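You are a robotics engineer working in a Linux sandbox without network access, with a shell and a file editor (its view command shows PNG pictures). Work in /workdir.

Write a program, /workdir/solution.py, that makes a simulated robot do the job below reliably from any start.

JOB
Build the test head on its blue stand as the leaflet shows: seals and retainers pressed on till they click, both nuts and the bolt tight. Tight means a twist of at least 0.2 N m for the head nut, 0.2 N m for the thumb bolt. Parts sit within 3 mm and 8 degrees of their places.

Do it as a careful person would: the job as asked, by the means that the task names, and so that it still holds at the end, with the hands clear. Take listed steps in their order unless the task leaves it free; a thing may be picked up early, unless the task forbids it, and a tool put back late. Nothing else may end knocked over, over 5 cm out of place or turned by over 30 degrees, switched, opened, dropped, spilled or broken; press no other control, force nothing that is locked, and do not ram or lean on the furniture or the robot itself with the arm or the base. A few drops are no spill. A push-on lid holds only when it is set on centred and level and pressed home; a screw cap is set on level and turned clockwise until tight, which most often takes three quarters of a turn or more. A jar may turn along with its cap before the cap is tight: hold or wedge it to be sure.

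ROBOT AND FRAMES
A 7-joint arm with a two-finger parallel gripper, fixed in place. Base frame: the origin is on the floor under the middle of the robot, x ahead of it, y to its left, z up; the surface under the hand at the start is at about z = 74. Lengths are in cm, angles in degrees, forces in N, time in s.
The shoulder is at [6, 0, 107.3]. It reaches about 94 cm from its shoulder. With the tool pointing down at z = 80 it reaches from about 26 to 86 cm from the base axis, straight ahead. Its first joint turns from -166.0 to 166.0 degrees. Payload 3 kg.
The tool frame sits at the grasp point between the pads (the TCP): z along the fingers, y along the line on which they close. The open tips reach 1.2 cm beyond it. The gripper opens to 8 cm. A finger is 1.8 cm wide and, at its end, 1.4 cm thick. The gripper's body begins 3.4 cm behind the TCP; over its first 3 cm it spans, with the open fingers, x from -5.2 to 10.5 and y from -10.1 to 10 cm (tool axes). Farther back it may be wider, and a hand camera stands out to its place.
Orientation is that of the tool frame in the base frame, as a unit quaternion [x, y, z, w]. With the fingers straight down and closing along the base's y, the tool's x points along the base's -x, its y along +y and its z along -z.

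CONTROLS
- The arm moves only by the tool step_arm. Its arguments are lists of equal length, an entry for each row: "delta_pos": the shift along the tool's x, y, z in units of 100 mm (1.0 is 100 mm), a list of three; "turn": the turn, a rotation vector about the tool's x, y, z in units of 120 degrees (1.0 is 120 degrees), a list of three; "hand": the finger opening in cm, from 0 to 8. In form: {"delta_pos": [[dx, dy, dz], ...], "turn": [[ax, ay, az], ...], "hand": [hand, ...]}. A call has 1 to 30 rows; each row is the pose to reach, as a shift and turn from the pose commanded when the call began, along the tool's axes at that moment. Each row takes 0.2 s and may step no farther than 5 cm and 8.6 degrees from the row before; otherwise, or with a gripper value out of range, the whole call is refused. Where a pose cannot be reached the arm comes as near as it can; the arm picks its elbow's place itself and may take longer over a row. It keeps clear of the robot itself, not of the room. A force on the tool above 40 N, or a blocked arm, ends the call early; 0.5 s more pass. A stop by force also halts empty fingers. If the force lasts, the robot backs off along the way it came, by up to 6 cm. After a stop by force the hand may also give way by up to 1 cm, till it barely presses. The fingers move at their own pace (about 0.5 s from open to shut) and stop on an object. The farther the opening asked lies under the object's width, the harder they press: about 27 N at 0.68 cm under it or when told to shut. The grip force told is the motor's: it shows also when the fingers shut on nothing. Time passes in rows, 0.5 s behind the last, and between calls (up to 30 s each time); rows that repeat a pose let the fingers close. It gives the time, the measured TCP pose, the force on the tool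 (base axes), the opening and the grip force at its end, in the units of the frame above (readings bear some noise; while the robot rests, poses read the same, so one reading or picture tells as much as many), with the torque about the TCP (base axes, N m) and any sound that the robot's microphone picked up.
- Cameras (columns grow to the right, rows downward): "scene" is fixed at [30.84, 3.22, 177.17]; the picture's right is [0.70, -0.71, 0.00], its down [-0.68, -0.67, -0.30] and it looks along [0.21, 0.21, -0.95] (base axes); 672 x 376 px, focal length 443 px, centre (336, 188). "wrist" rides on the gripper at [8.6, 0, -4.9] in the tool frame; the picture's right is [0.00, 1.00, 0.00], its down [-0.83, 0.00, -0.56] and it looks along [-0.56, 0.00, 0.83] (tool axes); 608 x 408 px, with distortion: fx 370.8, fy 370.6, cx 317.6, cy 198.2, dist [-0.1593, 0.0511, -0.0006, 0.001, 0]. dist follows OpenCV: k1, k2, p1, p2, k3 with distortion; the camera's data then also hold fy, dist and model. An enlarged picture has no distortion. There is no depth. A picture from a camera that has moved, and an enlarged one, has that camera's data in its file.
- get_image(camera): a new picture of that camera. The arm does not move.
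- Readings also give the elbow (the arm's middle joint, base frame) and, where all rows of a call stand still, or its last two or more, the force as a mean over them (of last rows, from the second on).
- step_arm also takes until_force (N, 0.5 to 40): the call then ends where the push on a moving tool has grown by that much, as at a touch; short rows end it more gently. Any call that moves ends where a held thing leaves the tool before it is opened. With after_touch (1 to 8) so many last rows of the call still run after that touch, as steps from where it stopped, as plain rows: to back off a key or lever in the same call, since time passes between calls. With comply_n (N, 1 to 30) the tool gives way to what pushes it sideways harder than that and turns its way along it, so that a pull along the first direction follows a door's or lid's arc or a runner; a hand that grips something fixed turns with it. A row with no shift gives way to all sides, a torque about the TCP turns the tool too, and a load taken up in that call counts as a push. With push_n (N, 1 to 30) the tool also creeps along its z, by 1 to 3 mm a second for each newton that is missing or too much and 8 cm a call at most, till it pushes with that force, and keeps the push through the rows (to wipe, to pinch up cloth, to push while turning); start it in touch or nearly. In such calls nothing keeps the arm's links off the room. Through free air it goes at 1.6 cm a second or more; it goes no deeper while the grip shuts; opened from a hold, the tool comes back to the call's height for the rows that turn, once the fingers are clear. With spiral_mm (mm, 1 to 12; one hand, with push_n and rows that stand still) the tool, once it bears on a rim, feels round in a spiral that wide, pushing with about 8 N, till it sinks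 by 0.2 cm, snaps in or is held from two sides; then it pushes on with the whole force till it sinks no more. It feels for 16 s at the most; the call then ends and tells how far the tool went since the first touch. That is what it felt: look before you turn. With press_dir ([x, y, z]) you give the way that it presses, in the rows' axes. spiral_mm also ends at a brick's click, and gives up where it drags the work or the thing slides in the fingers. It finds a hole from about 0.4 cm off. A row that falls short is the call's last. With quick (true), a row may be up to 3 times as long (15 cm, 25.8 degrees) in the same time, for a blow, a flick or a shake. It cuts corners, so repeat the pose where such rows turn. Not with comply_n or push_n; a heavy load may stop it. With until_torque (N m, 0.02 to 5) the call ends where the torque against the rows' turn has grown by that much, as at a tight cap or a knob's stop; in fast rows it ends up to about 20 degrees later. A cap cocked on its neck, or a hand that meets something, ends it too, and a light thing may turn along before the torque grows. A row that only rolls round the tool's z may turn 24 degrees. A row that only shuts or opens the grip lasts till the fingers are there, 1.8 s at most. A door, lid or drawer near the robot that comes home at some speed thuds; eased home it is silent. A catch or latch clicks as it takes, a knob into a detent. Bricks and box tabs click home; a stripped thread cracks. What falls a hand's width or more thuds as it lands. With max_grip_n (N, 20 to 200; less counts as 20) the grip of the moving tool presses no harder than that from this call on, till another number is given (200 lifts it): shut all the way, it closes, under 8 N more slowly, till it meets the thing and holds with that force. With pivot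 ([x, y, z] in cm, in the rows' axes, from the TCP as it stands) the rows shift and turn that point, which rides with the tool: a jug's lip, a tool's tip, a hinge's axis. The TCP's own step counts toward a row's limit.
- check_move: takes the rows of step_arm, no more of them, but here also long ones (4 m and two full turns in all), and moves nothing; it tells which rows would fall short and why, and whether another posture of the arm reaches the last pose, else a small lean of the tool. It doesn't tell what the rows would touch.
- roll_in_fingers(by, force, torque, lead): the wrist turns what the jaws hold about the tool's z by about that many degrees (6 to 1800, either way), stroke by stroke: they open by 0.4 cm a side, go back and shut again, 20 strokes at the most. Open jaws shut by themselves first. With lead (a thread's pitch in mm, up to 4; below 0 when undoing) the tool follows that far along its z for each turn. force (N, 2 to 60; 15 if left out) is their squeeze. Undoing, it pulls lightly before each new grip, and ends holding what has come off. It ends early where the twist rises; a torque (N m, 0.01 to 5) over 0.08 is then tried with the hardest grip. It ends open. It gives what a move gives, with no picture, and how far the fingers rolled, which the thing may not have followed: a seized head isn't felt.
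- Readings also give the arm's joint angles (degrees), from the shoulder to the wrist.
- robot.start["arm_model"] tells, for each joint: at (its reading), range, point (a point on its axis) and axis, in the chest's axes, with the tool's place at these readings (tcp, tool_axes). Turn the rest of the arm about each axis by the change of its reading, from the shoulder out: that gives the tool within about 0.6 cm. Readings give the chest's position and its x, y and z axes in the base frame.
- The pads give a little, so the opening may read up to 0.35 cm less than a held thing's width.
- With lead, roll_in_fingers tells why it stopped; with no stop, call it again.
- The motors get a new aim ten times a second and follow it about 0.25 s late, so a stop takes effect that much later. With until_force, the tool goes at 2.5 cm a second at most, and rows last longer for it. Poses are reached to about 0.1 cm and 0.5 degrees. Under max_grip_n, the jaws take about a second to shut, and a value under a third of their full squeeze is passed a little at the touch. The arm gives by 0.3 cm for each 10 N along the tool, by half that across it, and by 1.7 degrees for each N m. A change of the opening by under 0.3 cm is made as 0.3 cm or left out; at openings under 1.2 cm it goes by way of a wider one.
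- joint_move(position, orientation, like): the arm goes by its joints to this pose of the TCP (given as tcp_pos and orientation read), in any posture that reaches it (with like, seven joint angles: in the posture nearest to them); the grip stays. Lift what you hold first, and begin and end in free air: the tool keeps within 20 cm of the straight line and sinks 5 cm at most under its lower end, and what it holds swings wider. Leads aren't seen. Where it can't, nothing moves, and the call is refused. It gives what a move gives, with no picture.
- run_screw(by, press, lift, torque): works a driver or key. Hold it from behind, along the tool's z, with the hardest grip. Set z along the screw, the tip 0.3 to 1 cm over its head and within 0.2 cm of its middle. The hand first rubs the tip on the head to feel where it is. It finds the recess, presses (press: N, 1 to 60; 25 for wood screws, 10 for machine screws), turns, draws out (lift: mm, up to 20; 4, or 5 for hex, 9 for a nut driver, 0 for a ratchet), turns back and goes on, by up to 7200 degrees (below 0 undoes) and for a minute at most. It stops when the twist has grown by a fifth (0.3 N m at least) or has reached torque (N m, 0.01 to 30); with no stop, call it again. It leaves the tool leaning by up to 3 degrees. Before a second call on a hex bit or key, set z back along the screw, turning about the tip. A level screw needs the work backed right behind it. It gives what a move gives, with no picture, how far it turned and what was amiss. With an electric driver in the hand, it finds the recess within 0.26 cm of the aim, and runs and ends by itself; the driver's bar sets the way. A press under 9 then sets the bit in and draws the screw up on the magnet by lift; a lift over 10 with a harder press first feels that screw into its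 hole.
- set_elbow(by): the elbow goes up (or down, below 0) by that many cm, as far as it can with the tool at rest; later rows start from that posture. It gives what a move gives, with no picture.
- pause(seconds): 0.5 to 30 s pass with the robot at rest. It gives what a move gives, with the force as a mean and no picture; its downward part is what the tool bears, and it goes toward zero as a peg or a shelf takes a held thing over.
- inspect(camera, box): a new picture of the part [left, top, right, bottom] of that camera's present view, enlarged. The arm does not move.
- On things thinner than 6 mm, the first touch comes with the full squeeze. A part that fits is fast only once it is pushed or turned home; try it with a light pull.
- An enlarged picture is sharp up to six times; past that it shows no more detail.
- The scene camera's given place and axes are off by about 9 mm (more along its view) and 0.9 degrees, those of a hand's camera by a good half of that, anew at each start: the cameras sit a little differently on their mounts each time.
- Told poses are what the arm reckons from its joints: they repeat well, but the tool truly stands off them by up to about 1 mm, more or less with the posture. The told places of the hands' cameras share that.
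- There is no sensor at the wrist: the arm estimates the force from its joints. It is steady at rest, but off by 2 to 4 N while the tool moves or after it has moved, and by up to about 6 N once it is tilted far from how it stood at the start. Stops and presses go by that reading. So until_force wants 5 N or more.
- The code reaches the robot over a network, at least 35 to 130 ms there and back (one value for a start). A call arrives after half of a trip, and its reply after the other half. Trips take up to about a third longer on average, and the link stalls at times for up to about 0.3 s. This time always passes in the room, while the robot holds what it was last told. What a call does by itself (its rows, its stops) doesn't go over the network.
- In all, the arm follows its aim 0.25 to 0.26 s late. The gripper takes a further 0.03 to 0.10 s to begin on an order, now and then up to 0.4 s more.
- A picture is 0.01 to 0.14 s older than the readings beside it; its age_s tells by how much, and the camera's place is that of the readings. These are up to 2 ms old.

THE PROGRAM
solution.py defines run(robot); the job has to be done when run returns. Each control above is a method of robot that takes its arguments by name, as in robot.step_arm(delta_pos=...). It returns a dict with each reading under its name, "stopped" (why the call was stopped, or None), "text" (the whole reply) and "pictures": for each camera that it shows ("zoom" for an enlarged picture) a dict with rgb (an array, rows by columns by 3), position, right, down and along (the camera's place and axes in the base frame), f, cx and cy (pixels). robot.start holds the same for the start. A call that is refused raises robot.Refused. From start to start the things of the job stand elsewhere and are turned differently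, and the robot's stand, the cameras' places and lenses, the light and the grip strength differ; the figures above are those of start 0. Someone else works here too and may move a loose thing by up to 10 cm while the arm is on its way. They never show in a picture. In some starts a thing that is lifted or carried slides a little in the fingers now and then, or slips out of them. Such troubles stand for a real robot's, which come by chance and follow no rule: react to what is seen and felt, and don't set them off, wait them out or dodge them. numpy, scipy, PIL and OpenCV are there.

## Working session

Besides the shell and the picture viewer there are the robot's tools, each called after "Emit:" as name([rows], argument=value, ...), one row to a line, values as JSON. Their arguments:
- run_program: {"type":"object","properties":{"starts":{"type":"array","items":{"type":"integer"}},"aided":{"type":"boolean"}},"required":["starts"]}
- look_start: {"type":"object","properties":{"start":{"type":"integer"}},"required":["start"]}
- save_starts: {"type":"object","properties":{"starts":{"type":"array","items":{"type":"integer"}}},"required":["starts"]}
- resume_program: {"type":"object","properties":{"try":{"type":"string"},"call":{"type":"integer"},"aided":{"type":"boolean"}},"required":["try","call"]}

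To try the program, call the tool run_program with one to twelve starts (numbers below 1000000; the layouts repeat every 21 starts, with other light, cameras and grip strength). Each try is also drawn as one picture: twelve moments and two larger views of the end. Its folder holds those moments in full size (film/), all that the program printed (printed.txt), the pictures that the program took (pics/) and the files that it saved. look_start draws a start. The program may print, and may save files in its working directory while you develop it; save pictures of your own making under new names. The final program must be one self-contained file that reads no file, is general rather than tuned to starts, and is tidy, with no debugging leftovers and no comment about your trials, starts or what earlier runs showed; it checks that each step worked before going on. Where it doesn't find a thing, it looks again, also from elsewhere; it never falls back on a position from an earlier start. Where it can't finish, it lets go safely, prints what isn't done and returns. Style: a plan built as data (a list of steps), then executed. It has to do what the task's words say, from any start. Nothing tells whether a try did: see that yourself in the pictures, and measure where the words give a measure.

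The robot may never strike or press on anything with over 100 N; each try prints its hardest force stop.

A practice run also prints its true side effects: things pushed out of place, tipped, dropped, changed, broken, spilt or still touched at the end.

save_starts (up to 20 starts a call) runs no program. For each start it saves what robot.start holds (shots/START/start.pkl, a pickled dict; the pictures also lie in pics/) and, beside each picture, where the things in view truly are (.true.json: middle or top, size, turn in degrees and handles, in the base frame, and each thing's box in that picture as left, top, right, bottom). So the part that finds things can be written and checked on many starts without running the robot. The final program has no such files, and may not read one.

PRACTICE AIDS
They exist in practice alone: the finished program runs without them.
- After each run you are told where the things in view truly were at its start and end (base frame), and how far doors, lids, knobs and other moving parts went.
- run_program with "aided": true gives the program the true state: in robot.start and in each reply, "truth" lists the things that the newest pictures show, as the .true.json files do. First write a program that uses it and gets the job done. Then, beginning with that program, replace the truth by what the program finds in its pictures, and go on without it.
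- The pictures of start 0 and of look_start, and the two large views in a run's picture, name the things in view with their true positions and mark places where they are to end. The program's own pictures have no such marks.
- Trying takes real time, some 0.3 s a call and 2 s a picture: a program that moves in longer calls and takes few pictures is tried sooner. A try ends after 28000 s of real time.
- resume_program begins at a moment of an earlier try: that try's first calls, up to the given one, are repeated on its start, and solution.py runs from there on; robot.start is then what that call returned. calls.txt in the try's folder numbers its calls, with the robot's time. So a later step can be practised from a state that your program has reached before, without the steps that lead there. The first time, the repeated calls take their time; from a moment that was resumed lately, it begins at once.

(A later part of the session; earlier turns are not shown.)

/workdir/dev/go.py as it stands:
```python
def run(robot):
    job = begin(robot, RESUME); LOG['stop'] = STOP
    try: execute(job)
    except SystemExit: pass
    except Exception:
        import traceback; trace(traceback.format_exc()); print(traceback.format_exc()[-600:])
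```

```bash
cd /workdir && cat src/j_job.py src/k_plan.py
```

```text
# ---------------------------------------------------------------- the job

@dataclass(frozen=True, eq=False)
class Place:
    """Where a part belongs."""
    name: str
    kind: Kind
    base: Kind              # what it is built onto
    at: np.ndarray          # its foot, in the axes of that
    entry: float            # how high over its place it is clear of what it slides onto
    short: float = 0.0      # how high over its place it is let go
    rests: float = 0.0      # how high over its place it stays till it is pressed or screwed home
    slack: float = 0.17     # how much higher it may be let go, if it gets no farther
    apart: float = 1.0      # how high over its entry it is measured, so that it stands out from what is behind it
    until: Kind = None      # it can be knocked off till a part of this kind is in


class Job:
    def __init__(self, robot):
        self.arm, self.scene = Arm(robot), Scene()
        self.mover, self.planner = Mover(self.arm, self.scene), Planner(self.arm, self.scene)
        self.sight = Sight(self.arm, self.scene, self.mover)
        self.held = None        # the part in the fingers, with its pose in tool axes
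        self.built = {}         # the parts that are in, by their places
        self.done = []
        self.tried = {}         # how many clicks had been heard when a part was last taken for each place

    # taking and setting down

    def approach(self, part, plan):
        """Brings the hand over a part for the grasp that plan gives, once the part is measured from there."""
        grasp = plan(part)
        for _ in range(4):
            if not grasp:
                break
            self.mover.go(grasp.tool @ HOVER, opening=grasp.opening)
            if not self.sight.measure(part, part.kind.least - 0.08):
                break
            grasp = plan(part)
            if grasp:
                step = offset(grasp.tool @ HOVER, self.arm.tool)
                if norm(step[:3]) < 1.6 and norm(step[3:]) < np.radians(16):
                    return grasp
        return None

    def take(self, part, grasp):
        arm, tool = self.arm, grasp.tool
        arm.opening = grasp.opening
        arm.follow([tool @ HOVER, tool @ pose(-Z * 2.5)], 1.5)
        arm.follow([tool], 0.5, until_force=10)
        trace('at grasp', offset(arm.tool, tool)[:3], arm.force, 'tilt %.0f' % angle(tool[:3, 2], -Z), grasp.tilt)
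        if norm(arm.tool[:3, 3] - tool[:3, 3]) > 0.35:
            self.planner.failed.append(tool)
            raise Trouble(f'the fingers met something on their way to the {part.kind.name}')
        arm.grip(0)
        trace('gripped', part.kind.name, arm.gap, arm.force)
        if not -0.45 < arm.gap - grasp.grip.width < 0.3 + grasp.grip.width / 20:
            if arm.gap < 0.2:
                self.sight.miss(part)
            self.planner.failed.append(tool)
            arm.grip(grasp.opening)
            raise Trouble(f'the fingers did not close on the {part.kind.name} as meant')
        self.scene.remove(part)
        self.held = Thing(part.kind, squared(inv(arm.tool) @ part.pose, grasp.grip), score=part.score)
        arm.holding = arm.gap
        over = self.scene.assembly()
        tops = [thing.skin[norm(thing.skin[:, :2] - part.middle[:2], axis=1) < part.kind.size / 2, 2] for thing in over]
        rise = np.concatenate(tops + [part.pose[2:3, 3]]).max() - part.skin[:, 2].min()
        arm.follow([shifted(arm.tool, Z * 1), shifted(arm.tool, Z * (2.5 + max(0, rise)))], 1)

    def let_go(self, opening):
        arm, part = self.arm, self.held
        part.pose, self.held, arm.holding = arm.tool @ part.pose, None, None
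        self.scene.things.append(part)
        arm.grip(opening)
        return part

    def set_down(self, tilt):
        """Puts the held part on a free place of the bench, with the hand at this tilt."""
        arm, width = self.arm, self.arm.gap
        tool = self.planner.setting_down(self.held, tilt, min(OPEN, width + 1.6))
        self.mover.go(shifted(tool, Z * 2.5), self.held)
        arm.follow([shifted(tool, Z * 1)], 1)
        arm.follow([shifted(tool, -Z * 0.08)], 0.25, until_force=7)
        part = self.let_go(width + 0.5)
        trace('set down', part.kind.name, part.middle, 'lean %.0f' % part.lean, arm.force)
        arm.rows([np.eye(4)] * 3)
        arm.grip(width + 1.6)
        arm.follow([arm.tool @ HOVER], 1.2)
        if part.kind is SPRINGS and part.lean > 90:
            part.pose = part.pose @ pose(2 * part.kind.middle, spin(X * 180))
        if part.kind.tipping(part.pose[2, :3]) < 1:
            part.pose = pose((*part.pose[:2, 3], BENCH), swing(part.pose[:3, 2], Z) @ part.pose[:3, :3])

    def shift(self, part):
        """Sets a part down elsewhere, as nearly upright as can be; tells whether there was a way to."""
        grasp = self.approach(part, self.planner.moving_grasp)
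        if grasp:
            self.take(part, grasp)
            self.set_down(grasp.tilt)
        return bool(grasp)

    def choose(self, kind):
        """The loose part of this kind to use next: one that is left on the stand, or else a handy one."""
        def awkward(part):
            on_stand = (abs(apply(inv(self.scene.stand.pose), part.middle)[:2]) < (8.5, 3.6)).all()
            return (-2 * on_stand + 12 * max(0, 0.55 - part.score) + part.lean / 180 + part.failures
                    + max(0, norm(part.middle[:2]) - 75) / 20)

        self.sight.search(kind)
        return min(self.scene.loose(kind), key=awkward)

    def fetch(self, kind):
        """Takes a part of this kind as it is built in; first turns it, or clears the way to it, if need be."""
        planner = self.planner
        for _ in range(10):
            part = self.choose(kind)
            if not self.sight.examine(part):
                continue
            part.failures += 1
            grasp = self.approach(part, planner.building_grasp)
            if grasp:
                return self.take(part, grasp)
            if part in self.scene.things and not self.shift(part) and part in self.scene.things:
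                blocker = planner.blocker(part)
                trace('blocker', blocker and blocker.kind.name)
                if blocker and self.sight.examine(blocker):
                    self.shift(blocker)
        raise Trouble(f'no {kind.name} could be taken')

    def secure(self, _):
        """Lays the bolt on a free place of the bench if it lies on an edge, from where it could roll away."""
        part = self.choose(BOLTS)
        if not self.sight.examine(part):
            raise Trouble('the thumb bolt is not where it was seen')
        under = self.scene.floor(around(apply(part.pose, [Z * 0, BOLTS.thickest]), 1.5))
        trace('secure', part.lean, under - BENCH)
        if np.ptp(under) > 0.1:
            self.shift(part)

    # building in

    def target(self, place):
        base = next(thing for thing in self.scene.assembly() if thing.kind is place.base)
        return base.pose @ pose(place.at)

    def over(self, target):
        """The tool pose, turned as little as can be, at which the held part is at the target."""
        now = self.arm.tool @ self.held.pose
        if self.held.kind.round:
            target = pose(target[:3, 3], swing(now[:3, 2], target[:3, 2]) @ now[:3, :3])
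        return target @ inv(self.held.pose)

    def bring(self, place, rise):
        """Carries the held part to stand this high over its place."""
        part, target = self.held, self.target(place)
        yaws = np.arange(0, 360, 10) if part.kind.round else [0]
        tools = [target @ pose(Z * (place.short + 0.25), spin(Z * yaw)) @ inv(part.pose) for yaw in yaws]
        way = pose(part.pose[:3, 2] * (rise - place.short - 0.25))
        hands = [BODY + fingers(self.arm.gap + more) for more in (0.7, 0.4)]
        _, i, k = self.planner.best(tools, 0, hands, Obstacles(self.scene), way)
        if i is None:
            raise Trouble(f'there is no room for the hand at the {place.name}')
        self.mover.go(tools[i] @ way, part)
        return (0.7, 0.4)[k]

    def sight_in(self, place):
        """Measures the held part and then its place, in one picture if that serves; gives the place's pose."""
        part, sight, target = self.held, self.sight, self.target(place)
        if part.kind is BOLTS:
            score = sight.measure_bolt(part)
            self.arm.follow([self.over(shifted(target, Z * (place.entry + 1)))], 1)
            view = sight.close_view(around(target[:3, 3] + Z * place.entry, 2), 0.9)
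        else:
            skin = apply(self.arm.tool @ part.pose, part.kind.shape.skin())
            view = sight.close_view(np.r_[skin, around(target[:3, 3], 2.5)], 0.9)
            view.screen = view.hand
            score = sight.measure_held(part, view)
        if score < 0.25:
            raise Trouble(f'the {part.kind.name} is not seen as it should sit in the fingers')
        view.screen = view.hand + part.kind.shape.at(view.tool @ part.pose)
        return sight.drift(view, target[:3, 3] + Z * place.entry * (part.kind is BOLTS)) @ target

    def lower(self, place, target):
        """Lowers the held part as far as it is carried; tells whether it got there."""
        arm = self.arm

        def left():
            return (arm.tool @ self.held.pose)[2, 3] - target[2, 3] - place.short

        arm.follow([self.over(shifted(target, Z * (place.entry + 0.5)))], 1)
        for _ in range(3):
            heights = [height for height in (0.45, 0.3, 0.15, 0.02) if height < left()] + [-0.12]
            arm.follow([self.over(shifted(target, Z * (place.short + h))) for h in heights], 0.3, until_force=10)
            trace('down', apply(inv(target), (arm.tool @ self.held.pose)[:3, 3]), arm.force)
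            if left() < 0.17 or norm(arm.force[:2]) < 4:
                break
            target = shifted(target, np.r_[arm.force[:2] * 0.012, 0])
        if left() >= place.slack and place.kind.size < 4:
            arm.rows([np.eye(4)] * 5, push_n=9, spiral_mm=3, press_dir=(-arm.tool[2, :3]).tolist())
            trace('felt', apply(inv(target), (arm.tool @ self.held.pose)[:3, 3]), arm.force)
        return left() < place.slack

    def sits(self, place, part=None):
        """Looks whether a part sits at its place, from several sides if need be; notes it as built in if so."""
        scene, sight, kind, target = self.scene, self.sight, place.kind, self.target(place)
        heights = np.r_[place.rests, np.arange(0, place.entry + 0.3, 0.3)]
        stand_in, best = Thing(kind, shifted(target, Z * place.rests)), Fit(target)
        leeway, most_lean = (0.4, 3.5) if kind.shank else (0.2, 5)
        scene.remove(part)
        for look in range(3):
            if look or not part or kind is SPRINGS:
                scene.things.append(stand_in)
                try:
                    sight.face(stand_in, 17 + kind.size / 2)
                finally:
                    scene.remove(stand_in)
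            fit = sight.on_axis(kind, target, heights)
            away = apply(inv(target), fit.pose[:3, 3])
            if (fit.score > 0.52 and norm(away[:2]) < 0.25 and -leeway < away[2] < place.rests + leeway
                    and angle(fit.pose[:3, 2], Z) < most_lean):
                exact = fit.pose if place.base is STANDS else target
                at = (*exact[:2, 3], target[2, 3] + np.clip(away[2], 0, place.rests))
                self.built[place] = scene.add(kind, pose(at, spin(Z * heading(exact[:3, 0]))), loose=False)
                return True
            best = fit if fit.score > best.score else best
        if best.score > 0.52:
            scene.things.append(Thing(kind, best.pose, score=best.score))
        sight.hint = target[:3, 3] if part else sight.hint
        return False

    def put(self, place):
        """Fetches a part and sets it into its place."""
        arm = self.arm
        if place in self.tried and self.sits(place):
            return
        self.tried.pop(place, None)
        self.fetch(place.kind)
        self.tried[place] = len(arm.clicks)
        rise = place.entry + place.apart
        more = self.bring(place, rise)
        for _ in range(3):
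            if self.lower(place, self.sight_in(place)):
                break
            reached = (arm.tool @ self.held.pose - self.target(place))[2, 3]
            arm.follow([shifted(arm.tool, Z * (rise - reached))], 1)
        else:
            raise Trouble(f'the {place.kind.name} does not go down')
        part = self.let_go(arm.gap + more)
        arm.follow([arm.tool @ pose(-Z * 1.5), arm.tool @ pose(-Z * 4)], 1)
        if not self.sits(place, part):
            raise Trouble(f'the {place.kind.name} does not sit in its place')

    def above(self, part, height, gap, rolls=(0,)):
        """Brings the tool over a built-in part; gives its pose on the part's axis with the tips at this height."""
        target = pose((*part.pose[:2, 3], height + TIP))
        tools = [target @ pose(rot=upright(heading(self.scene.stand.pose[:3, 0]) + yaw)) for yaw in range(0, 360, 10)]
        hand = sum(((BODY + fingers(gap)).at(pose(rot=spin(Z * roll))) for roll in rolls), Shape())
        i = self.planner.best(tools, 0, [hand], Obstacles(self.scene, part), pose(-Z * 3))[1]
        if i is None:
            raise Trouble(f'there is no room for the hand over the {part.kind.name}')
        self.mover.go(tools[i] @ pose(-Z * 3.5), opening=max(gap, 2.0))
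        view = self.sight.close_view(around(part.middle, 2.5), 0.9)
        view.screen = view.hand
        return self.sight.drift(view, part.middle) @ tools[i]

    def clicked(self, place):
        """Whether the part at this place was heard to click home, and not to pop off since."""
        at = self.target(place)[:2, 3]
        return [home for home, where in self.arm.clicks[self.tried[place]:] if norm(where - at) < 2][-1:] == [True]

    def press(self, place, gap=0.95):
        """Pushes a part down, with the fingers nearly shut round the valve stem, till it clicks."""
        arm, part = self.arm, self.built[place]
        if not self.clicked(place):
            tool = self.above(part, part.skin[:, 2].max(), gap + 0.15)
            arm.follow([shifted(tool, Z * 0.8)], 1)
            arm.grip(gap)
            arm.follow([shifted(tool, -Z * 0.5)], 0.2, until_force=6)
            for force in (14, 24, 30, 30):
                if not self.clicked(place):
                    arm.rows([np.eye(4)] * 8, push_n=force)
                    trace('push', force, '%.2f' % (arm.tool[2, 3] - tool[2, 3]), arm.force)
            arm.follow([shifted(arm.tool, Z * 0.6)], 1)
            arm.grip(2)
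            arm.follow([shifted(arm.tool, Z * 3.5)], 2)
        if not self.clicked(place):
            raise Trouble(f'the {place.kind.name} has not clicked')
        part.pose = self.target(place)

    def recheck(self, place):
        """Presses a retainer home again, round its cap, if it has been heard to pop off."""
        self.press(place, 1.6)

    def strokes(self, opening):
        """Three short clockwise strokes with the hardest grip; the fingers go back open before each."""
        stroke = ((-1, opening), (-2, opening), (-2, opening), (-2, 0), (-2, 0), (-1, 0), (0, 0), (0, 0),
                  (0, opening), (0, opening)) * 3
        reply = self.arm.rows([pose(rot=spin(Z * STROKE * roll)) for roll, _ in stroke], [gap for _, gap in stroke])
        if reply['stopped']:
            raise Trouble(f'the turning was stopped ({reply["stopped"]})')

    def resists(self, part, opening):
        """One slow stroke; tells whether the part bore the twist that counts as tight."""
        arm, end = self.arm, self.arm.tool
        arm.follow([end @ pose(rot=spin(-Z * 2 * STROKE)), end @ pose(rot=spin(Z * (4 - 2 * STROKE)))])
        arm.grip(0)
        gripped = abs(arm.gap - part.kind.grips[0].width) < 0.4
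        stroke = [pose(rot=spin(Z * roll)) for roll in range(2, 2 * STROKE - 3, 2)]
        tight = arm.rows(stroke, until_torque=TIGHT)['stopped']
        trace('resists', gripped, arm.gap, tight)
        arm.grip(opening)
        arm.follow([end])
        return gripped and 'torque' in str(tight)

    def tighten(self, place):
        """Screws a part down till it is at its place and bears a hard twist."""
        arm, part, kind, target = self.arm, self.built[place], place.kind, self.target(place)
        opening, tips = kind.grips[0].width + 0.45, kind.grips[0].a[2] + (0.3 if kind is NUTS else 0)
        tool = self.above(part, target[2, 3] + tips, opening, (3 - STROKE, STROKE - 3))
        arm.grip(opening)
        axis, heights = tool[:2, 3], []
        for _ in range(14):
            home = pose((*axis, part.pose[2, 3] + tips + TIP), tool[:3, :3] @ spin(Z * STROKE))
            if arm.follow([home], 0.6, until_force=12)['stopped'] and arm.tool[2, 3] > home[2, 3] + 0.3:
                raise Trouble(f'the fingers do not get round the {kind.name}')
            for _ in range(int(np.clip(heights[-1] / 0.05, 2, 5)) if heights else 0):
                self.strokes(opening)
            height = self.sight.height(part, axis, tips - 1.5)
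            if height is None:
                raise Trouble(f'the {kind.name} is not seen between the fingers')
            heights.append(np.clip(height - target[2, 3], 0, place.rests + 0.2))
            part.pose[2, 3] = target[2, 3] + heights[-1]
            trace('screw %.3f' % (height - target[2, 3]), arm.force, check(kind, part.pose))
            down = len(heights) > 1 and heights[-1] < 0.2 and heights[-2] - heights[-1] < 0.07
            if down and self.resists(part, opening):
                break
        else:
            raise Trouble(f'the {kind.name} does not get tight')
        for _ in range(2):
            self.strokes(opening)
        arm.follow([shifted(arm.tool, Z * 4)], 1.5)
        part.pose = target

    def align(self, place):
        """Measures a part that others are built onto, from two sides."""
        part, sight, weight = self.built[place], self.sight, stiffness((0.2, 0.2, 0.02), (0.05, 0.05, 2))
        for _ in range(2):
            sight.face(part, 22)
            view = sight.close_view(part.skin, 2, part, self.scene.stand)
            fit = view.fit(part.kind.shape, part.pose, weight, reach=0.2)
            trace('align', '%.2f' % fit.score, offset(fit.pose, part.pose)[:3], np.degrees(offset(fit.pose, part.pose)[5]), check(part.kind, fit.pose))
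            part.pose, weight = fit.pose, weight + loosened(fit.weight, 0.04, 0.1)
        for other in self.scene.assembly():
            if other.kind in (INTAKE, EXHAUST):
                stem = apply(part.pose, STEMS[other.kind is EXHAUST])
                other.pose = pose((*stem[:2], other.pose[2, 3]))

    # getting ready, and getting out of trouble

    def prepare(self, _):
        self.sight.set_up()
        self.sight.survey()
        trace('survey', sorted(p.kind.name.split()[-1] + ' %.2f' % p.score for p in self.scene.loose()))

    def withdraw(self, _=None):
        """Lifts the hand clear of everything."""
        arm = self.arm
        if not self.held:
            arm.grip(max(arm.opening, arm.gap + 0.4, 1.3))
        rise = max(2, BENCH + 20 - arm.tool[2, 3])
        arm.follow([arm.tool @ pose(-Z * 2), shifted(arm.tool @ pose(-Z * 4), Z * rise)], 2)

    def recover(self):
        """Brings the hand to where it is empty and free."""
        arm = self.arm
        for _ in range(3):
            try:
                if self.held and arm.gap < 0.15:
                    self.sight.hint, self.held, arm.holding = (arm.tool @ self.held.pose)[:3, 3], None, None
                arm.holding = arm.gap if self.held else None
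                self.withdraw()
                if self.held:
                    part = replace(self.held, pose=arm.tool @ self.held.pose)
                    self.set_down(releases(part, arm.tool[None], arm.gap + 1)[0][0])
                return
            except Trouble as trouble:
                print(f'while recovering: {trouble}')

    def knocked_off(self, current):
        """Looks again at the part being worked on and at those that stand free; gives the places now empty."""
        kinds, empty = [place.kind for place in self.built], []
        for place, part in list(self.built.items()):
            if place is current or (place.until and place.until not in kinds):
                self.scene.remove(self.built.pop(place))
                try:
                    if not self.sits(place):
                        self.sight.hint = part.middle
                        empty.append(place)
                except Trouble:
                    self.built[place] = part
                    self.scene.things.append(part)
        return empty


# ---------------------------------------------------------------- the plan

STROKE = 19                 # how far the fingers roll either way when they turn a nut
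TIGHT = 0.3                 # the twist, in N m, that a nut or the bolt has to bear
ATTEMPTS = 7
SIDES = ('intake', 'exhaust')

VALVE_PLACES = [Place(kind.name, kind, STANDS, at + Z * (PLATE - POCKET), 0.4, apart=5, until=HEADS)
                for kind, at in zip((INTAKE, EXHAUST), STEMS)]
HEAD_PLACE = Place('cylinder head', HEADS, STANDS, Z * PLATE, 8.9, short=1.35)
NUT_PLACES = [Place(f'{side} nut', NUTS, STANDS, at + Z * (PLATE + 2), 1.9, 0.75, 0.75)
              for side, at in zip(SIDES, STUDS)]
CARRIER_PLACE = Place('rocker carrier', CARRIERS, HEADS, POST + Z * 3.6, 1.6, until=BOLTS)
BOLT_PLACE = Place('thumb bolt', BOLTS, HEADS, POST + Z * 2.85, 8.3, 0.72, 0.7, 0.25, apart=4)


def on_stems(kind, height, *more, **named):
    return [Place(f'{side} {kind.name}', kind, HEADS, at + Z * height, *more, **named)
            for side, at in zip(SIDES, STEMS)]


RETAINER_PLACES = on_stems(RETAINERS, 6.87, 1.95, 0.12, 0.12)
PLAN = [
    (Job.prepare, None),
    (Job.secure, None),
    *[(Job.put, place) for place in VALVE_PLACES],
    (Job.put, HEAD_PLACE),
    *[(action, place) for place in NUT_PLACES for action in (Job.put, Job.tighten)],
    (Job.align, HEAD_PLACE),
    *[(Job.put, place) for place in on_stems(SEATS, 3.6, 5.2, 0.7)],
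    *[(action, place) for place in on_stems(SEALS, 4.35, 4.45, 0.1, 0.1) for action in (Job.put, Job.press)],
    *[(Job.put, place) for place in on_stems(SPRINGS, 3.955, 4.85, slack=0.6, apart=4)],
    *[(action, place) for place in RETAINER_PLACES for action in (Job.put, Job.press)],
    *[(Job.put, place) for place in on_stems(CAPS, 8.1, 0.7, slack=0.4, until=CARRIERS)],
    *[(Job.recheck, place) for place in RETAINER_PLACES],
    (Job.put, CARRIER_PLACE),
    (Job.put, BOLT_PLACE),
    (Job.tighten, BOLT_PLACE),
    (Job.withdraw, None),
]


def describe(step):
    action, place = step
    return f'{action.__name__} {place.name}' if place else action.__name__


def execute(job):
    left, failures = PLAN[len(job.done):], Counter()
    while left and failures[left[0]] < ATTEMPTS:
        action, place = step = left[0]
        LOG['tag'] = describe(step).replace(' ', '_'); trace('=====', describe(step), failures[step])
        try:
            action(job, place)
            left = left[1:]
            job.done = PLAN[:PLAN.index(left[0])] if left else PLAN; checkpoint(job)
        except (Trouble, job.arm.robot.Refused) as trouble:
            print(f'{describe(step)}: {trouble}'); trace('TROUBLE', trouble)
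            failures[step] += 1
            job.recover()
            empty = job.knocked_off(place)
            left = [other for other in PLAN if other in left or other[1] in empty]
    print('not done: ' + ', '.join(map(describe, left)) if left else 'done')


def run(robot):
    execute(Job(robot))
```

```bash
cd /workdir && cat src/i_grasps.py; cat src/a_head.py
```

```text
# ---------------------------------------------------------------- choosing grasps

TILTS = np.arange(-60, 61, 6)
HOVER = pose(-Z * 5)        # where the hand waits before a grasp, in the axes of the grasp


@dataclass(eq=False)
class Grasp:
    tool: np.ndarray
    grip: Grip
    opening: float
    tilt: float = None      # the tilt with which the part is set down again; None if it is to be built in


def corners(shape):
    points = np.concatenate(shape.pieces())
    return points[ConvexHull(points).vertices]


def lowest_points(gap):
    """The corners of the hand that may come near the floor, and how far each should keep from it."""
    body = corners(BODY)
    tips = np.concatenate(fingers(gap).pieces())
    tips, body = tips[tips[:, 2] > -1], body[body[:, 2] > -12]
    return np.r_[tips, body], np.r_[np.full(len(tips), 0.07), np.full(len(body), 0.3)]


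def raised(scene, tools, gap):
    """The tool poses, lifted where the hand would touch the floor."""
    points, margins = lowest_points(gap)
    points = np.einsum('nij,kj->nki', tools[:, :3, :3], points) + tools[:, None, :3, 3]
    tools[:, 2, 3] += np.maximum(0, (scene.floor(points) + margins - points[..., 2]).max(1))
    return tools


def pinches(scene, part, grip):
    """Tool poses that take a resting part by this grip with the fingers level, and a cost for each."""
    a, b = apply(part.pose, [grip.a, grip.b])
    if grip.across is not None:
        across = part.pose[:3, :3] @ grip.across
        yaws = heading(across) + np.array([90, 270]) if abs(across[2]) < 0.2 else []
    elif abs(part.pose[2, 2]) > 0.985:
        yaws = np.arange(0, 360, 15) + 4 * part.failures    # each new try weighs other directions
    else:
        yaws = heading(part.pose[:3, 2]) + np.array([0, 180])
    line, length = spread(a, b, norm(b - a) / 14 + 1e-9), max(norm(b - a), 0.5)
    places = [(point, side, depth) for point in spread(a, b, 1.1)
              for side in (0, -0.35, 0.35, -0.7, 0.7) for depth in (0.2, 0.55, 0.9)]
    points, sides, depths = (np.array(column) for column in zip(*places))
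    tools, costs = [np.zeros((0, 4, 4))], [np.zeros(0)]
    for yaw in yaws:
        for tilt in TILTS:
            rot, way = upright(yaw, tilt), spin(Z * yaw)[:, 0]
            some = np.tile(pose(rot=rot), (len(places), 1, 1))
            low = min(rot[2] @ (x, 0, TIP) for x in (-0.9, 0.9))
            some[:, :3, 3] = points + np.outer(sides - 0.7 * rot[:, 2] @ way, way) - np.outer(low + depths, Z)
            some = raised(scene, some, grip.width + 0.8)
            x, _, z = np.moveaxis((line - some[:, None, :3, 3]) @ rot, -1, 0)
            depth = np.minimum(np.minimum(0.9 - abs(x), TIP - z), z + 0.5)
            covered = np.clip(depth / 0.2, 0, 1).mean(1) * length / min(length, 1.4)
            cost = (3 * np.maximum(0, 1 - covered) + 0.4 * abs(sides) + 0.8 * np.maximum(0, 0.6 - depth.max(1))
                    + 0.05 * norm(points - part.middle, axis=1) + (tilt / 70) ** 2)
            keep = [i for i in np.argsort(cost)[:12] if covered[i] > 0.25]
            tools.append(some[keep])
            costs.append(cost[keep])
    return np.concatenate(tools), np.concatenate(costs)


def skewed(tools, by):
    """The tool poses with the hand leant toward the robot, out of the plane of the pads."""
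    pads = tools[:, :3, 3] + 0.7 * tools[:, :3, 2]
    outward = tools[:, :3, 1] * np.sign((tools[:, :2, 1] * pads[:, :2]).sum(1))[:, None]
    turns = Rotation.from_rotvec(np.cross(outward, Z) * by, degrees=True).as_matrix()
    tools = tools.copy()
    tools[:, :3, :3] = turns @ tools[:, :3, :3]
    tools[:, :3, 3] = pads - 0.7 * tools[:, :3, 2]
    return tools


def squared(held, grip):
    """A part's pose in tool axes once the pads have pressed it square and centred."""
    line = apply(held, spread(grip.a, grip.b, 0.2))
    at = line[norm(line - Z * 0.5, axis=1).argmin()]
    if grip.across is None:
        turn = swing(held[:3, 2], held[:3, 2] * (1, 0, 1))
    else:
        across = held[:3, :3] @ grip.across
        turn = swing(across, Y * np.sign(across[1]))
    return pose(at * (1, 0, 1), turn) @ pose(-at) @ held


def releases(part, tools, gap):
    """For each grasp, the best tilt at which to set the part down again, and the cost of how it then lies."""
    kind, held = part.kind, inv(tools) @ part.pose
    rises = np.array([upright(0, tilt)[2] for tilt in TILTS])
    points, margins = lowest_points(gap)
    ups = np.einsum('tj,njk->ntk', rises, held[:, :3, :3])
    lowest = held[:, :3, 3] @ rises.T + (ups @ corners(kind.shape).T).min(-1)
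    drop = np.maximum(0, lowest - (rises @ points.T - margins).min(1))
    lean, tipping = np.degrees(np.arccos(np.clip(ups[..., 2], -1, 1))), kind.tipping(ups)
    lying = 7 + np.where(lean > 88, (lean - 88) / 7, (88 - lean) * kind.size / 60)
    costs = np.minimum(lying + 8 * (lean > kind.topples), 15 + (180 - lean) / 8)
    costs = np.where(tipping < 1, 1.5 * tipping, costs)
    costs += drop * (1.5 + kind.size / 3) + 20 * (drop > 1.2) + (TILTS / 80) ** 2
    return TILTS[costs.argmin(1)], costs.min(1)


class Planner:
    """Chooses among tool poses, by reach and by clearance."""

    def __init__(self, arm, scene):
        self.arm, self.scene = arm, scene
        self.failed = []        # the tool poses of grasps that did not work

    def strain(self, tools):
        """The cost of the arm's posture at each pose; infinite where it is out of reach."""
        joints, room = self.arm.chain.solve(tools)
        cost = abs(joints[:, 6]) / 200 + abs(joints[:, 6] - self.arm.joints[6]) / 300 + np.maximum(0, 15 - room) / 15
        return np.where((room >= 1) & self.scene.keeps_off(self.arm.chain.forearm(joints)), cost, np.inf)

    def best(self, tools, costs, hands, obstacles, way, leaving=None):
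        """The best tool pose with room for one of the hands on the way (tool axes) to it, as
        (cost, index of the pose, index of the hand); leaving gives the room on the way out from a pose."""
        tools, best = np.asarray(tools), (np.inf, None, None)
        costs = np.broadcast_to(costs, len(tools))
        order = np.argsort(costs)
        for batch in np.array_split(order, len(order) // 150 + 1):
            if not len(batch) or costs[batch[0]] > best[0]:
                break
            totals = costs[batch] + self.strain(tools[batch]) + 0.2 * self.strain(tools[batch] @ way)
            for total, i in sorted(zip(totals, batch)):
                for k, hand in enumerate(hands):
                    if total + 0.5 * k < best[0]:
                        free = obstacles.along(hand, [tools[i], tools[i] @ way], 0.05)
                        if leaving and free >= 0.05:
                            free = min(free, leaving(tools[i]))
                        if free >= 0.05:
                            best = min(best, (total + 0.5 * k + 4 * max(0, 0.45 - free), i, k))
        return best

    def grasp(self, part, grip, tools, costs, *skipped):
        openings, others = (grip.width + 1.0, grip.width + 0.5), Obstacles(self.scene, part, *skipped)
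        for tool in self.failed:
            alike = np.einsum('nij,ij->n', tools[:, :3, :3], tool[:3, :3]) > 1 + 2 * np.cos(np.radians(25))
            costs = costs + 3 * (alike & (norm(tools[:, :3, 3] - tool[:3, 3], axis=1) < 2))
        *hands, shut = [BODY + fingers(gap) for gap in (*openings, grip.width - 0.15)]
        cost, i, k = self.best(tools, costs, hands, Obstacles(self.scene, *skipped, aim=part), HOVER,
                               lambda tool: others.along(shut, [tool, shifted(tool, Z * 3)], 0.05))
        return (cost, i, None) if i is None else (cost, i, Grasp(tools[i], grip, openings[k]))

    def building_grasp(self, part, *skipped):
        """A grasp with which the part can be built in; or None."""
        kind, grip = part.kind, part.kind.grips[0]
        if part.lean < 10:
            at = apply(part.pose, Z * (kind.tips + TIP))
            yaws = np.arange(0, 360, 10) if kind.round else heading(part.pose[:3, 0]) + np.array([0, 180])
            sides = (0, -0.25, 0.25, -0.5, 0.5) if kind.round else (0,)
            lifts = (0, 0.2) if grip.b[2] > kind.tips + 0.45 else (0,)
            moves = [(side, 0, -lift) for side in sides for lift in lifts]
            tools = np.array([pose(at, upright(yaw)) @ pose(move) for move in moves for yaw in yaws])
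            tools, costs = raised(self.scene, tools, grip.width + 1), np.repeat(np.abs(moves)[:, 0] * 2.0, len(yaws))
            costs += 8 * np.maximum(0, tools[:, 2, 3] - at[2] - 0.08)
            keep = tools[:, 2, 3] < at[2] + 0.35
        elif kind.slant:
            tools, costs = pinches(self.scene, part, grip)
            slants = np.degrees(np.arccos(np.clip(-tools[:, :3, 2] @ part.pose[:3, 2], -1, 1)))
            costs, keep = costs + slants / 25, slants < kind.slant
        else:
            return None
        return self.grasp(part, grip, tools[keep], costs[keep], *skipped)[2]

    def moving_grasp(self, part, *skipped):
        """The grasp that best serves to stand the part up, or else to bring it to a better place; or None."""
        best = (25, None)
        for rank, grip in enumerate(part.kind.grips):
            tools, costs = pinches(self.scene, part, grip)
            if not len(tools):
                continue
            tilts, outcomes = releases(part, tools, grip.width + 1)
            for skew in (0, 7, 14) if norm(part.middle[:2]) > 78 else (0,):
                leaning = skewed(tools, skew)
                clear = raised(self.scene, leaning.copy(), grip.width + 0.8)
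                lifts = clear[:, 2, 3] - leaning[:, 2, 3]
                totals = costs + outcomes + 0.5 * rank + skew / 4 + 6 * lifts
                keep = (totals < best[0]) & (lifts < 0.45)
                cost, i, grasp = self.grasp(part, grip, clear[keep], totals[keep], *skipped)
                if cost < best[0]:
                    best = cost, replace(grasp, tilt=tilts[keep][i])
        return best[1]

    def blocker(self, part):
        """A loose thing that can be moved and whose going lets the hand at the part; or None."""
        near = [other for other in self.scene.loose() if other is not part and norm(other.middle - part.middle) < 19]
        near.sort(key=lambda other: norm(other.middle - part.middle) - other.kind.size / 2)
        for count in range(1, min(len(near), 5) + 1):
            if self.moving_grasp(part, *near[:count]) and self.moving_grasp(near[count - 1]):
                return near[count - 1]
        return None

    def setting_down(self, held, tilt, gap):
        """The tool pose at which the held part comes down on a free place, where it can be taken again."""
        def again(tool):
            frame = tool @ held.pose
            if held.kind.tipping(frame[2, :3]) < 1:
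                return pose(tool[:3, 3], upright(heading(tool[:3, 1]) - 90))
            return pose(tool[:3, 3] + Z, upright(heading(frame[:3, 2]), 45))

        points, margins = lowest_points(gap)
        tools, costs = [], []
        for spot, cost in self.scene.spots(self.arm.tool[:3, 3], held.kind.size / 2):
            for yaw in heading(spot) + np.arange(0, 360, 30):
                tool = pose(rot=upright(yaw, tilt))
                frame = tool @ held.pose
                low = min(apply(frame, corners(held.kind.shape))[:, 2].min(), (points @ tool[2, :3] - margins).min())
                tools.append(shifted(tool, spot - (*apply(frame, held.kind.middle)[:2], low)))
                costs.append(cost)
        hand, obstacles, i = BODY + fingers(gap), Obstacles(self.scene, floor=False), None
        if tools:
            costs = costs + np.minimum(5, self.strain([again(tool) for tool in tools]))
            i = self.best(tools, costs, [hand], obstacles, HOVER,
                          lambda tool: max(0.05, obstacles.clearance(hand, again(tool)) - 1))[1]
        if i is None:
            raise Trouble(f'there is no free place for the {held.kind.name}')
        return tools[i]
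"""Builds the test head on its stand, as the leaflet shows.

Lengths are in cm, angles in degrees, forces in N; poses are 4 x 4 matrices in the base frame.
Parts are found and measured by fitting their edges to wrist camera pictures; grasps and paths
are chosen with a clearance model of the hand. PLAN, at the end, lists the steps.
"""
from collections import Counter
from dataclasses import dataclass, field, replace
from functools import cached_property

import cv2
import numpy as np
from numpy.linalg import inv, norm
from scipy.optimize import least_squares
from scipy.spatial import ConvexHull, KDTree
from scipy.spatial.transform import Rotation
```

```bash
cd /workdir && cat dev/sheet.py dev/jobof.py dev/mk.sh dev/lg.sh; ls runs | tail -20; python3 dev/sheet.py 045_start67 187 188 189 190 191
```

```text
import sys,glob
from PIL import Image,ImageDraw
run=sys.argv[1]; ns=sys.argv[2:]
R=sorted(glob.glob(f'/workdir/runs/{run}*'))[-1]
W=456;H=306;cols=3
im=Image.new('RGB',(W*min(cols,len(ns)),H*((len(ns)+cols-1)//cols)))
for k,n in enumerate(ns):
    f=glob.glob(f'{R}/{int(n):03d}_*.png')[0]
    p=Image.open(f).convert('RGB').resize((W,H),Image.LANCZOS); ImageDraw.Draw(p).text((3,3),f.split('/')[-1],fill=(255,255,0))
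    im.paste(p,(W*(k%cols),H*(k//cols)))
im.save('/tmp/sheet.png')
exec(open('/workdir/dev/data.py').read())
def jobof(run,n):
    d=load(glob.glob(f'/workdir/runs/{run}/{n:03d}_*.png')[0]); st0=pickle.load(open(sorted(glob.glob(f'/workdir/runs/{run}/s*.pk'))[0],'rb'))
    class R: start=st0['start']; Refused=Exception
    job=Job(R); restore(job,d['state']); job.arm.joints=np.array(d['q']); job.arm.tool=d['told']@inv(MOUNT); job.arm.gap=d['gap']; return job,d
#!/bin/bash
# mk.sh [stop step] [resume state]
cd /workdir; R=None; [ -n "$2" ] && R="'$2'"; echo "STOP, RESUME = ${1:-99}, $R" > /tmp/opt.py; dev/build.sh dev/devlib.py /tmp/opt.py dev/go.py
#!/bin/bash
# lg.sh run from to [width]
cd /workdir; R=$(ls -d runs/$1* | tail -1); sed -n "/${2:-.}/,/${3:-zzzz}/p" $R/log.txt | sed -E "s/the commanded pose[^'\"]*//g; s/, 'stopped in row[^}]*//; s/np.float64\(([^)]*)\)/\1/g; s/^\[([0-9]+) [0-9]+ ([0-9]*)\]/\1 \2/; s/  +/ /g; s/\[ /[/g; s/ \]/]/g; s/\b0\./\./g; s/ \[\]$//" | cut -c1-${4:-170}
042_start103
042_start107
042_start110
042_start112
042_start116
044_start45
044_start56
044_start60
045_start63
045_start65
045_start67
045_start68
045_start70
045_start72
045_start73
045_start74
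045_start79
045_start82
045_start85
045_start87
```

```bash
cd /workdir && cat src/c_parts.py
```

```text
# ---------------------------------------------------------------- the things of the job
# A part's origin is the middle of its foot, z up as it is built in. The stand's -y faces the robot.

BENCH = 74.0
PLATE = 3.6                 # top of the stand's plate, over the bench
POCKET = 0.3                # depth of the valve pockets
STEMS = [np.array([side * 2.1, -0.9, 0]) for side in (-1, 1)]
STUDS = [np.array([side * 6.6, 0, 0]) for side in (-1, 1)]
DOWELS = [np.array([side * 1.5, 1.72, 0]) for side in (-1, 1)]
POST = np.array([0, 1.72, 0])
PEDESTALS = [np.array([-9.0, y, 0]) for y in (-8, -2)]


def slab(x, y, low, high):
    return block((-x, x), (-y, y), (low, high))


def mouth(radius, height):
    """The rim of a hole in a level face."""
    return Lathe((radius, height), (radius - 0.01, height))


def pin(radius, low, high, tip, chamfer):
    return Lathe((radius, low), (radius, high - chamfer), (tip, high), (0, high))


def each(solid, places):
    return [(solid, pose(at)) for at in places]


def valve(radius):
    return Shape(Lathe((0, 0), (radius, 0), (radius, 0.17), (0.8, 0.6), (0.5, 1.05), (0.348, 1.7), (0.348, 7.4),
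                       (0.28, 7.46), (0.28, 7.64), (0.348, 7.7), (0.348, 8.89), (0.25, 9), (0, 9)))


def rocker(side):
    xs = (side * 1.65, side * 2.55)
    shaft = Lathe((0.5, 1.08), (0.5, 1.62), (0.845, 1.62), (0.845, 2.58), (0.5, 2.58), (0.5, 3.02), (0.42, 3.1),
                  (0, 3.1))
    return [(shaft, pose(Z * 6.39, spin(Y * 90 * side))),
            Hull([(x, y, z) for x in xs for y, z in ((-3.1, 5.62), (-3.1, 6.28), (-0.6, 5.73), (-0.6, 6.96))]),
            Hull([(x, y, z) for x in xs for y, z in ((2.0, 6.2), (2.0, 6.79), (0.6, 5.73), (0.6, 6.96))]),
            (Lathe((0, 5.65), (0.22, 5.65), (0.22, 7.48), (0, 7.48)), pose((side * 2.1, 1.6, 0)))]


CORNERS = [np.array([x, y, 1]) for x in (-1, 1) for y in (-1, 1)]
STAND = Shape(
    Hull([sign * corner for sign in CORNERS for corner in
          ((10.47, 5.5, 0.26), (10.19, 5.78, 0.26), (10.47, 5.5, 1.315), (10.19, 5.78, 1.315), (10.19, 5.5, 1.595))]),
    slab(8.44, 3.56, 1.595, PLATE - 0.025),
    *each(pin(0.395, PLATE, 7.38, 0.3, 0.1), STUDS),
    *each(pin(0.46, 1.595, 1.75, 0.46, 0.01), [sign * (9.36, 4.68, 0) for sign in CORNERS]),
    (mouth(1.74, PLATE), pose(STEMS[0])), (mouth(1.49, PLATE), pose(STEMS[1])))
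BOARD_PEGS = Shape((Lathe((0.9, 0.8), (0.9, 5.78), (0.44, 5.78), (0.44, 4.8)), pose((8.6, 7.1, 0))),
                   *each(pin(0.3, 0.8, 1.55, 0.18, 0.2), [(-3, 7.5, 0), (0, 7.5, 0)]))
BOARD = BOARD_PEGS + Shape(slab(12.48, 11.48, 0, 0.8), *each(Lathe((0.9, 0.8), (0.9, 1.5), (0, 1.5)), PEDESTALS))
LEAFLET = Shape(Hull([(x, y, z) for x in (-21.1, 21.1) for y, z in ((0, 0), (0.2, 0), (14.4, 26.6), (14.5, 26.4))]))

HEAD = Shape(
    slab(4.58, 2.75, 0, 3.6), (mouth(0.545, 3.6), pose(POST)),
    *[block((side * 4.58, side * 8.06), (-1.46, 1.46), (0, 2.06)) for side in (-1, 1)],
    *each(mouth(0.455, 2.06), STUDS), *each(pin(0.3, 3.6, 4.52, 0.185, 0.2), DOWELS),
    *each(Lathe((0.575, 3.6), (0.575, 4.72), (0.515, 4.78), (0.39, 4.78), (0.39, 3.8)), STEMS))
NUT = Shape(Lathe((0.56, 0), (0.855, 0), (0.855, 0.5), (1.3, 0.5), (1.3, 1.39), (1.24, 1.45), (0.535, 1.45),
                  (0.435, 1.34), (0.435, 0.12), (0.56, 0)))
SEAT = Shape(Lathe((0.74, 0), (1.348, 0), (1.348, 0.3), (1.293, 0.355), (0.84, 0.355), (0.84, 0.58), (0.76, 0.66),
                   (0.67, 0.66), (0.62, 0.61), (0.62, 0.12), (0.74, 0)))
SEAL = Shape(Lathe((0.66, 0), (0.775, 0), (0.775, 0.42), (0.725, 0.485), (0.775, 0.55), (0.775, 0.94),
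                   (0.675, 1.045), (0.49, 1.045), (0.39, 0.945), (0.39, 0.55), (0.5, 0.45), (0.61, 0.45),
                   (0.61, 0.05), (0.66, 0)))
SPRING = Shape(Lathe((0.92, 0), (1.12, 0), (1.19, 0.1), (1.19, 3.1), (1.12, 3.2), (0.92, 3.2), (0.92, 0)))
SPRING_OUTLINE = Shape(Lathe((0, 0), (1.12, 0), (1.19, 0.1), (1.19, 3.1), (1.12, 3.2), (0, 3.2), outline=True))
RETAINER = Shape(Lathe((0.41, 0), (0.8, 0), (0.8, 0.38), (1.247, 0.38), (1.247, 0.945), (1.19, 1), (0.576, 1),
                       (0.576, 1.005), (0.41, 1.005), (0.41, 0)))
CAP = Shape(Lathe((0, 0.6), (0.39, 0.6), (0.39, 0.1), (0.495, 0), (0.62, 0), (0.65, 0.03), (0.65, 0.55), (0.6, 0.605),
                  (0.65, 0.66), (0.65, 0.915), (0.554, 1.02), (0, 1.02)))
CARRIER = Shape(slab(2.17, 0.97, 0, 1.07), slab(1.08, 0.975, 1.07, 7.38), mouth(0.655, 7.383),
                *each(mouth(0.33, 1.07), [(-1.5, 0, 0), (1.5, 0, 0)]), *rocker(-1), *rocker(1))
BOLT = Shape(Lathe((0, 0), (0.27, 0), (0.39, 0.15), (0.39, 8.13), (0.69, 8.13), (0.775, 8.21), (0.775, 8.82),
                   (1.2, 8.82), (1.28, 8.9), (1.28, 9.82), (1.2, 9.9), (0, 9.9)))


@dataclass(eq=False)
class Grip:
    """The pads close on the line from a to b, along across; on a round part, from any side."""
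    a: np.ndarray
    b: np.ndarray
    width: float
    across: np.ndarray = None


def band(low, high, width, across=None):
    return Grip(Z * low, Z * high, width, across)


def faces(height):
    """A grip on the two ends of a round part."""
    return Grip(Z * height / 2, Z * height / 2, height, Z)


@dataclass(eq=False)
class Kind:
    name: str
    shape: Shape
    count: int = 1
    colour: str = ''
    leans: tuple = ()       # the leans at which it may come to rest
    steady: tuple = 1e-6    # it falls back on its foot from this lean; or from these, along x and y
    tips: float = 0.0       # how high over its foot the finger tips end when it is built in
    grips: tuple = ()       # the first is the one it is built in with
    core: float = None      # how high over its foot it looks thickest, if not in the middle
    shank: str = ''         # the colour of a long part away from where it is thickest
    slant: float = 0.0      # how far the fingers may slant from its axis when it is built in
    topples: float = 180    # it falls over on its top from this lean
    decks: tuple = ()       # its level tops: middle x and y, half sizes, height

    @property
    def round(self):
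        return len(self.shape.solids) == 1

    @cached_property
    def middle(self):
        return (self.shape.skin().min(0) + self.shape.skin().max(0)) / 2

    @cached_property
    def size(self):
        return np.ptp(self.shape.skin(), axis=0).max()

    @property
    def least(self):
        """The score from which a fit counts as a sighting."""
        return 0.35 if self.size < 4 else 0.28

    @property
    def thickest(self):
        return self.middle if self.core is None else Z * self.core

    def tipping(self, ups):
        """How near it is to tipping over with these of its directions upward; below 1 it comes to stand."""
        leans = np.degrees(np.arccos(np.clip(abs(ups[..., 2]) if self is SPRINGS else ups[..., 2], -1, 1)))
        return (leans + 0.01) * norm(unit(ups[..., :2] + 1e-9) / self.steady, axis=-1)


STANDS = Kind('stand', STAND, decks=((0, 0, 10.4, 5.7, 1.6), (0, 0, 8.5, 3.6, PLATE)))
BOARDS = Kind('kitting board', BOARD, decks=((0, 0, 12.5, 11.5, 0.8), *[(*at[:2], 0.7, 0.7, 1.5) for at in PEDESTALS]))
LEAFLETS = Kind('leaflet', LEAFLET)
ANY = (0, 22, 45, 65, 90, 120, 152, 180)
INTAKE = Kind('intake valve', valve(1.6), 1, 'steel', (0, 92, 98), 22, 7.3, (band(3, 8.9, 0.7),), 0.3, 'steel')
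EXHAUST = Kind('exhaust valve', valve(1.35), 1, 'black', (0, 91, 97), 20, 7.3, (band(3, 8.9, 0.7),), 0.3, 'black')
HEADS = Kind('cylinder head', HEAD, 1, 'steel', (0,), 15, 2.8, (band(0.5, 3.55, 5.6, Y),),
             decks=((0, 0, 8.1, 1.5, 2.0), (0, 0, 4.6, 2.8, 3.6)))
NUTS = Kind('head nut', NUT, 2, 'brass', ANY, 30, 0.7, (band(0.5, 1.4, 2.62), faces(1.45)))
SEATS = Kind('spring seat', SEAT, 2, 'brass', ANY, 70, 0.0, (band(0, 0.33, 2.7), faces(0.66)), topples=92)
SEALS = Kind('stem seal', SEAL, 2, 'green', ANY, 35, 0.45, (band(0, 0.95, 1.55), faces(1.045)))
SPRINGS = Kind('valve spring', SPRING, 2, 'red', (0, 25, 70, 90), 22, 1.7, (band(0.2, 3.0, 2.38), faces(3.2)))
RETAINERS = Kind('spring retainer', RETAINER, 2, 'black', ANY, 30, 0.42, (band(0.38, 0.96, 2.5), faces(1)), topples=100)
CAPS = Kind('lash cap', CAP, 2, 'steel', ANY, 32, 0.3, (band(0, 0.92, 1.3), faces(1.02)))
CARRIERS = Kind('rocker carrier', CARRIER, 1, 'orange', (0, 72, 82, 98), (18, 9), 5.8,
                (band(1.5, 7.3, 1.95, Y), band(1.5, 5.2, 2.16, X), band(6.0, 6.8, 6.2, X)))
BOLTS = Kind('thumb bolt', BOLT, 1, 'black', (84, 90, 180), tips=8.9,
             grips=(band(8.85, 9.87, 2.6), band(1, 8, 0.78)), core=9.3, shank='steel', slant=52)


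@dataclass(eq=False)
class Thing:
    kind: Kind
    pose: np.ndarray
    loose: bool = True
    score: float = 0.0      # how well it matched the picture it was found in
    failures: int = 0       # how often the hand has gone for it
    eyes: list = field(default_factory=list)    # from where it has been examined

    @property
    def shape(self):
        return self.kind.shape.at(self.pose)

    @property
    def skin(self):
        return apply(self.pose, self.kind.shape.skin(0.8 if self.kind.shape is LEAFLET else 0.3))

    @property
    def middle(self):
        return apply(self.pose, self.kind.middle)

    @property
    def merit(self):
        """Its score for comparing it with other kinds; a long part is not easily mistaken."""
        return self.score + 0.1 * (self.kind.size > 4)

    @property
    def lean(self):
        return angle(self.pose[:3, 2], Z)


# The hand in tool axes; a finger has the face of its pad at y = 0.
TIP = 1.2
FINGER = Shape(block((-0.9, 0.9), (0, 1.45), (-0.55, TIP)),
               Hull([(x, y, z) for x in (-1, 1) for y, z in
                     ((0.1, -0.55), (1.5, 0), (2.7, -2.2), (2.7, -3.4), (0.1, -3.4))]))
BODY = Shape(Hull([sign * corner for sign in CORNERS for corner in
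                   ((1.95, 10.2, -3.35), (2.25, 10.3, -4.2), (2.25, 10.3, -10))]),
             slab(3.3, 3.3, -10, -5), slab(6, 6, -30, -10), block((-5.4, -2.2), (-2.05, 2.05), (-10, -4.4)),
             block((2.2, 10.9), (-1.5, 1.5), (-10, -7.1)),
             Hull([(x, y, z) for y in (-1.5, 1.5) for x, z in
                   ((6.3, -7.1), (9.75, -4.75), (10.9, -6.3), (10.9, -7.1))]))
MOUNT = pose((8.6, 0, -4.9), spin(Y * -34.25) @ spin(Z * 90))


def fingers(gap):
    return FINGER.at(pose(Y * gap / 2)) + FINGER.at(pose(-Y * gap / 2, spin(Z * 180)))
```

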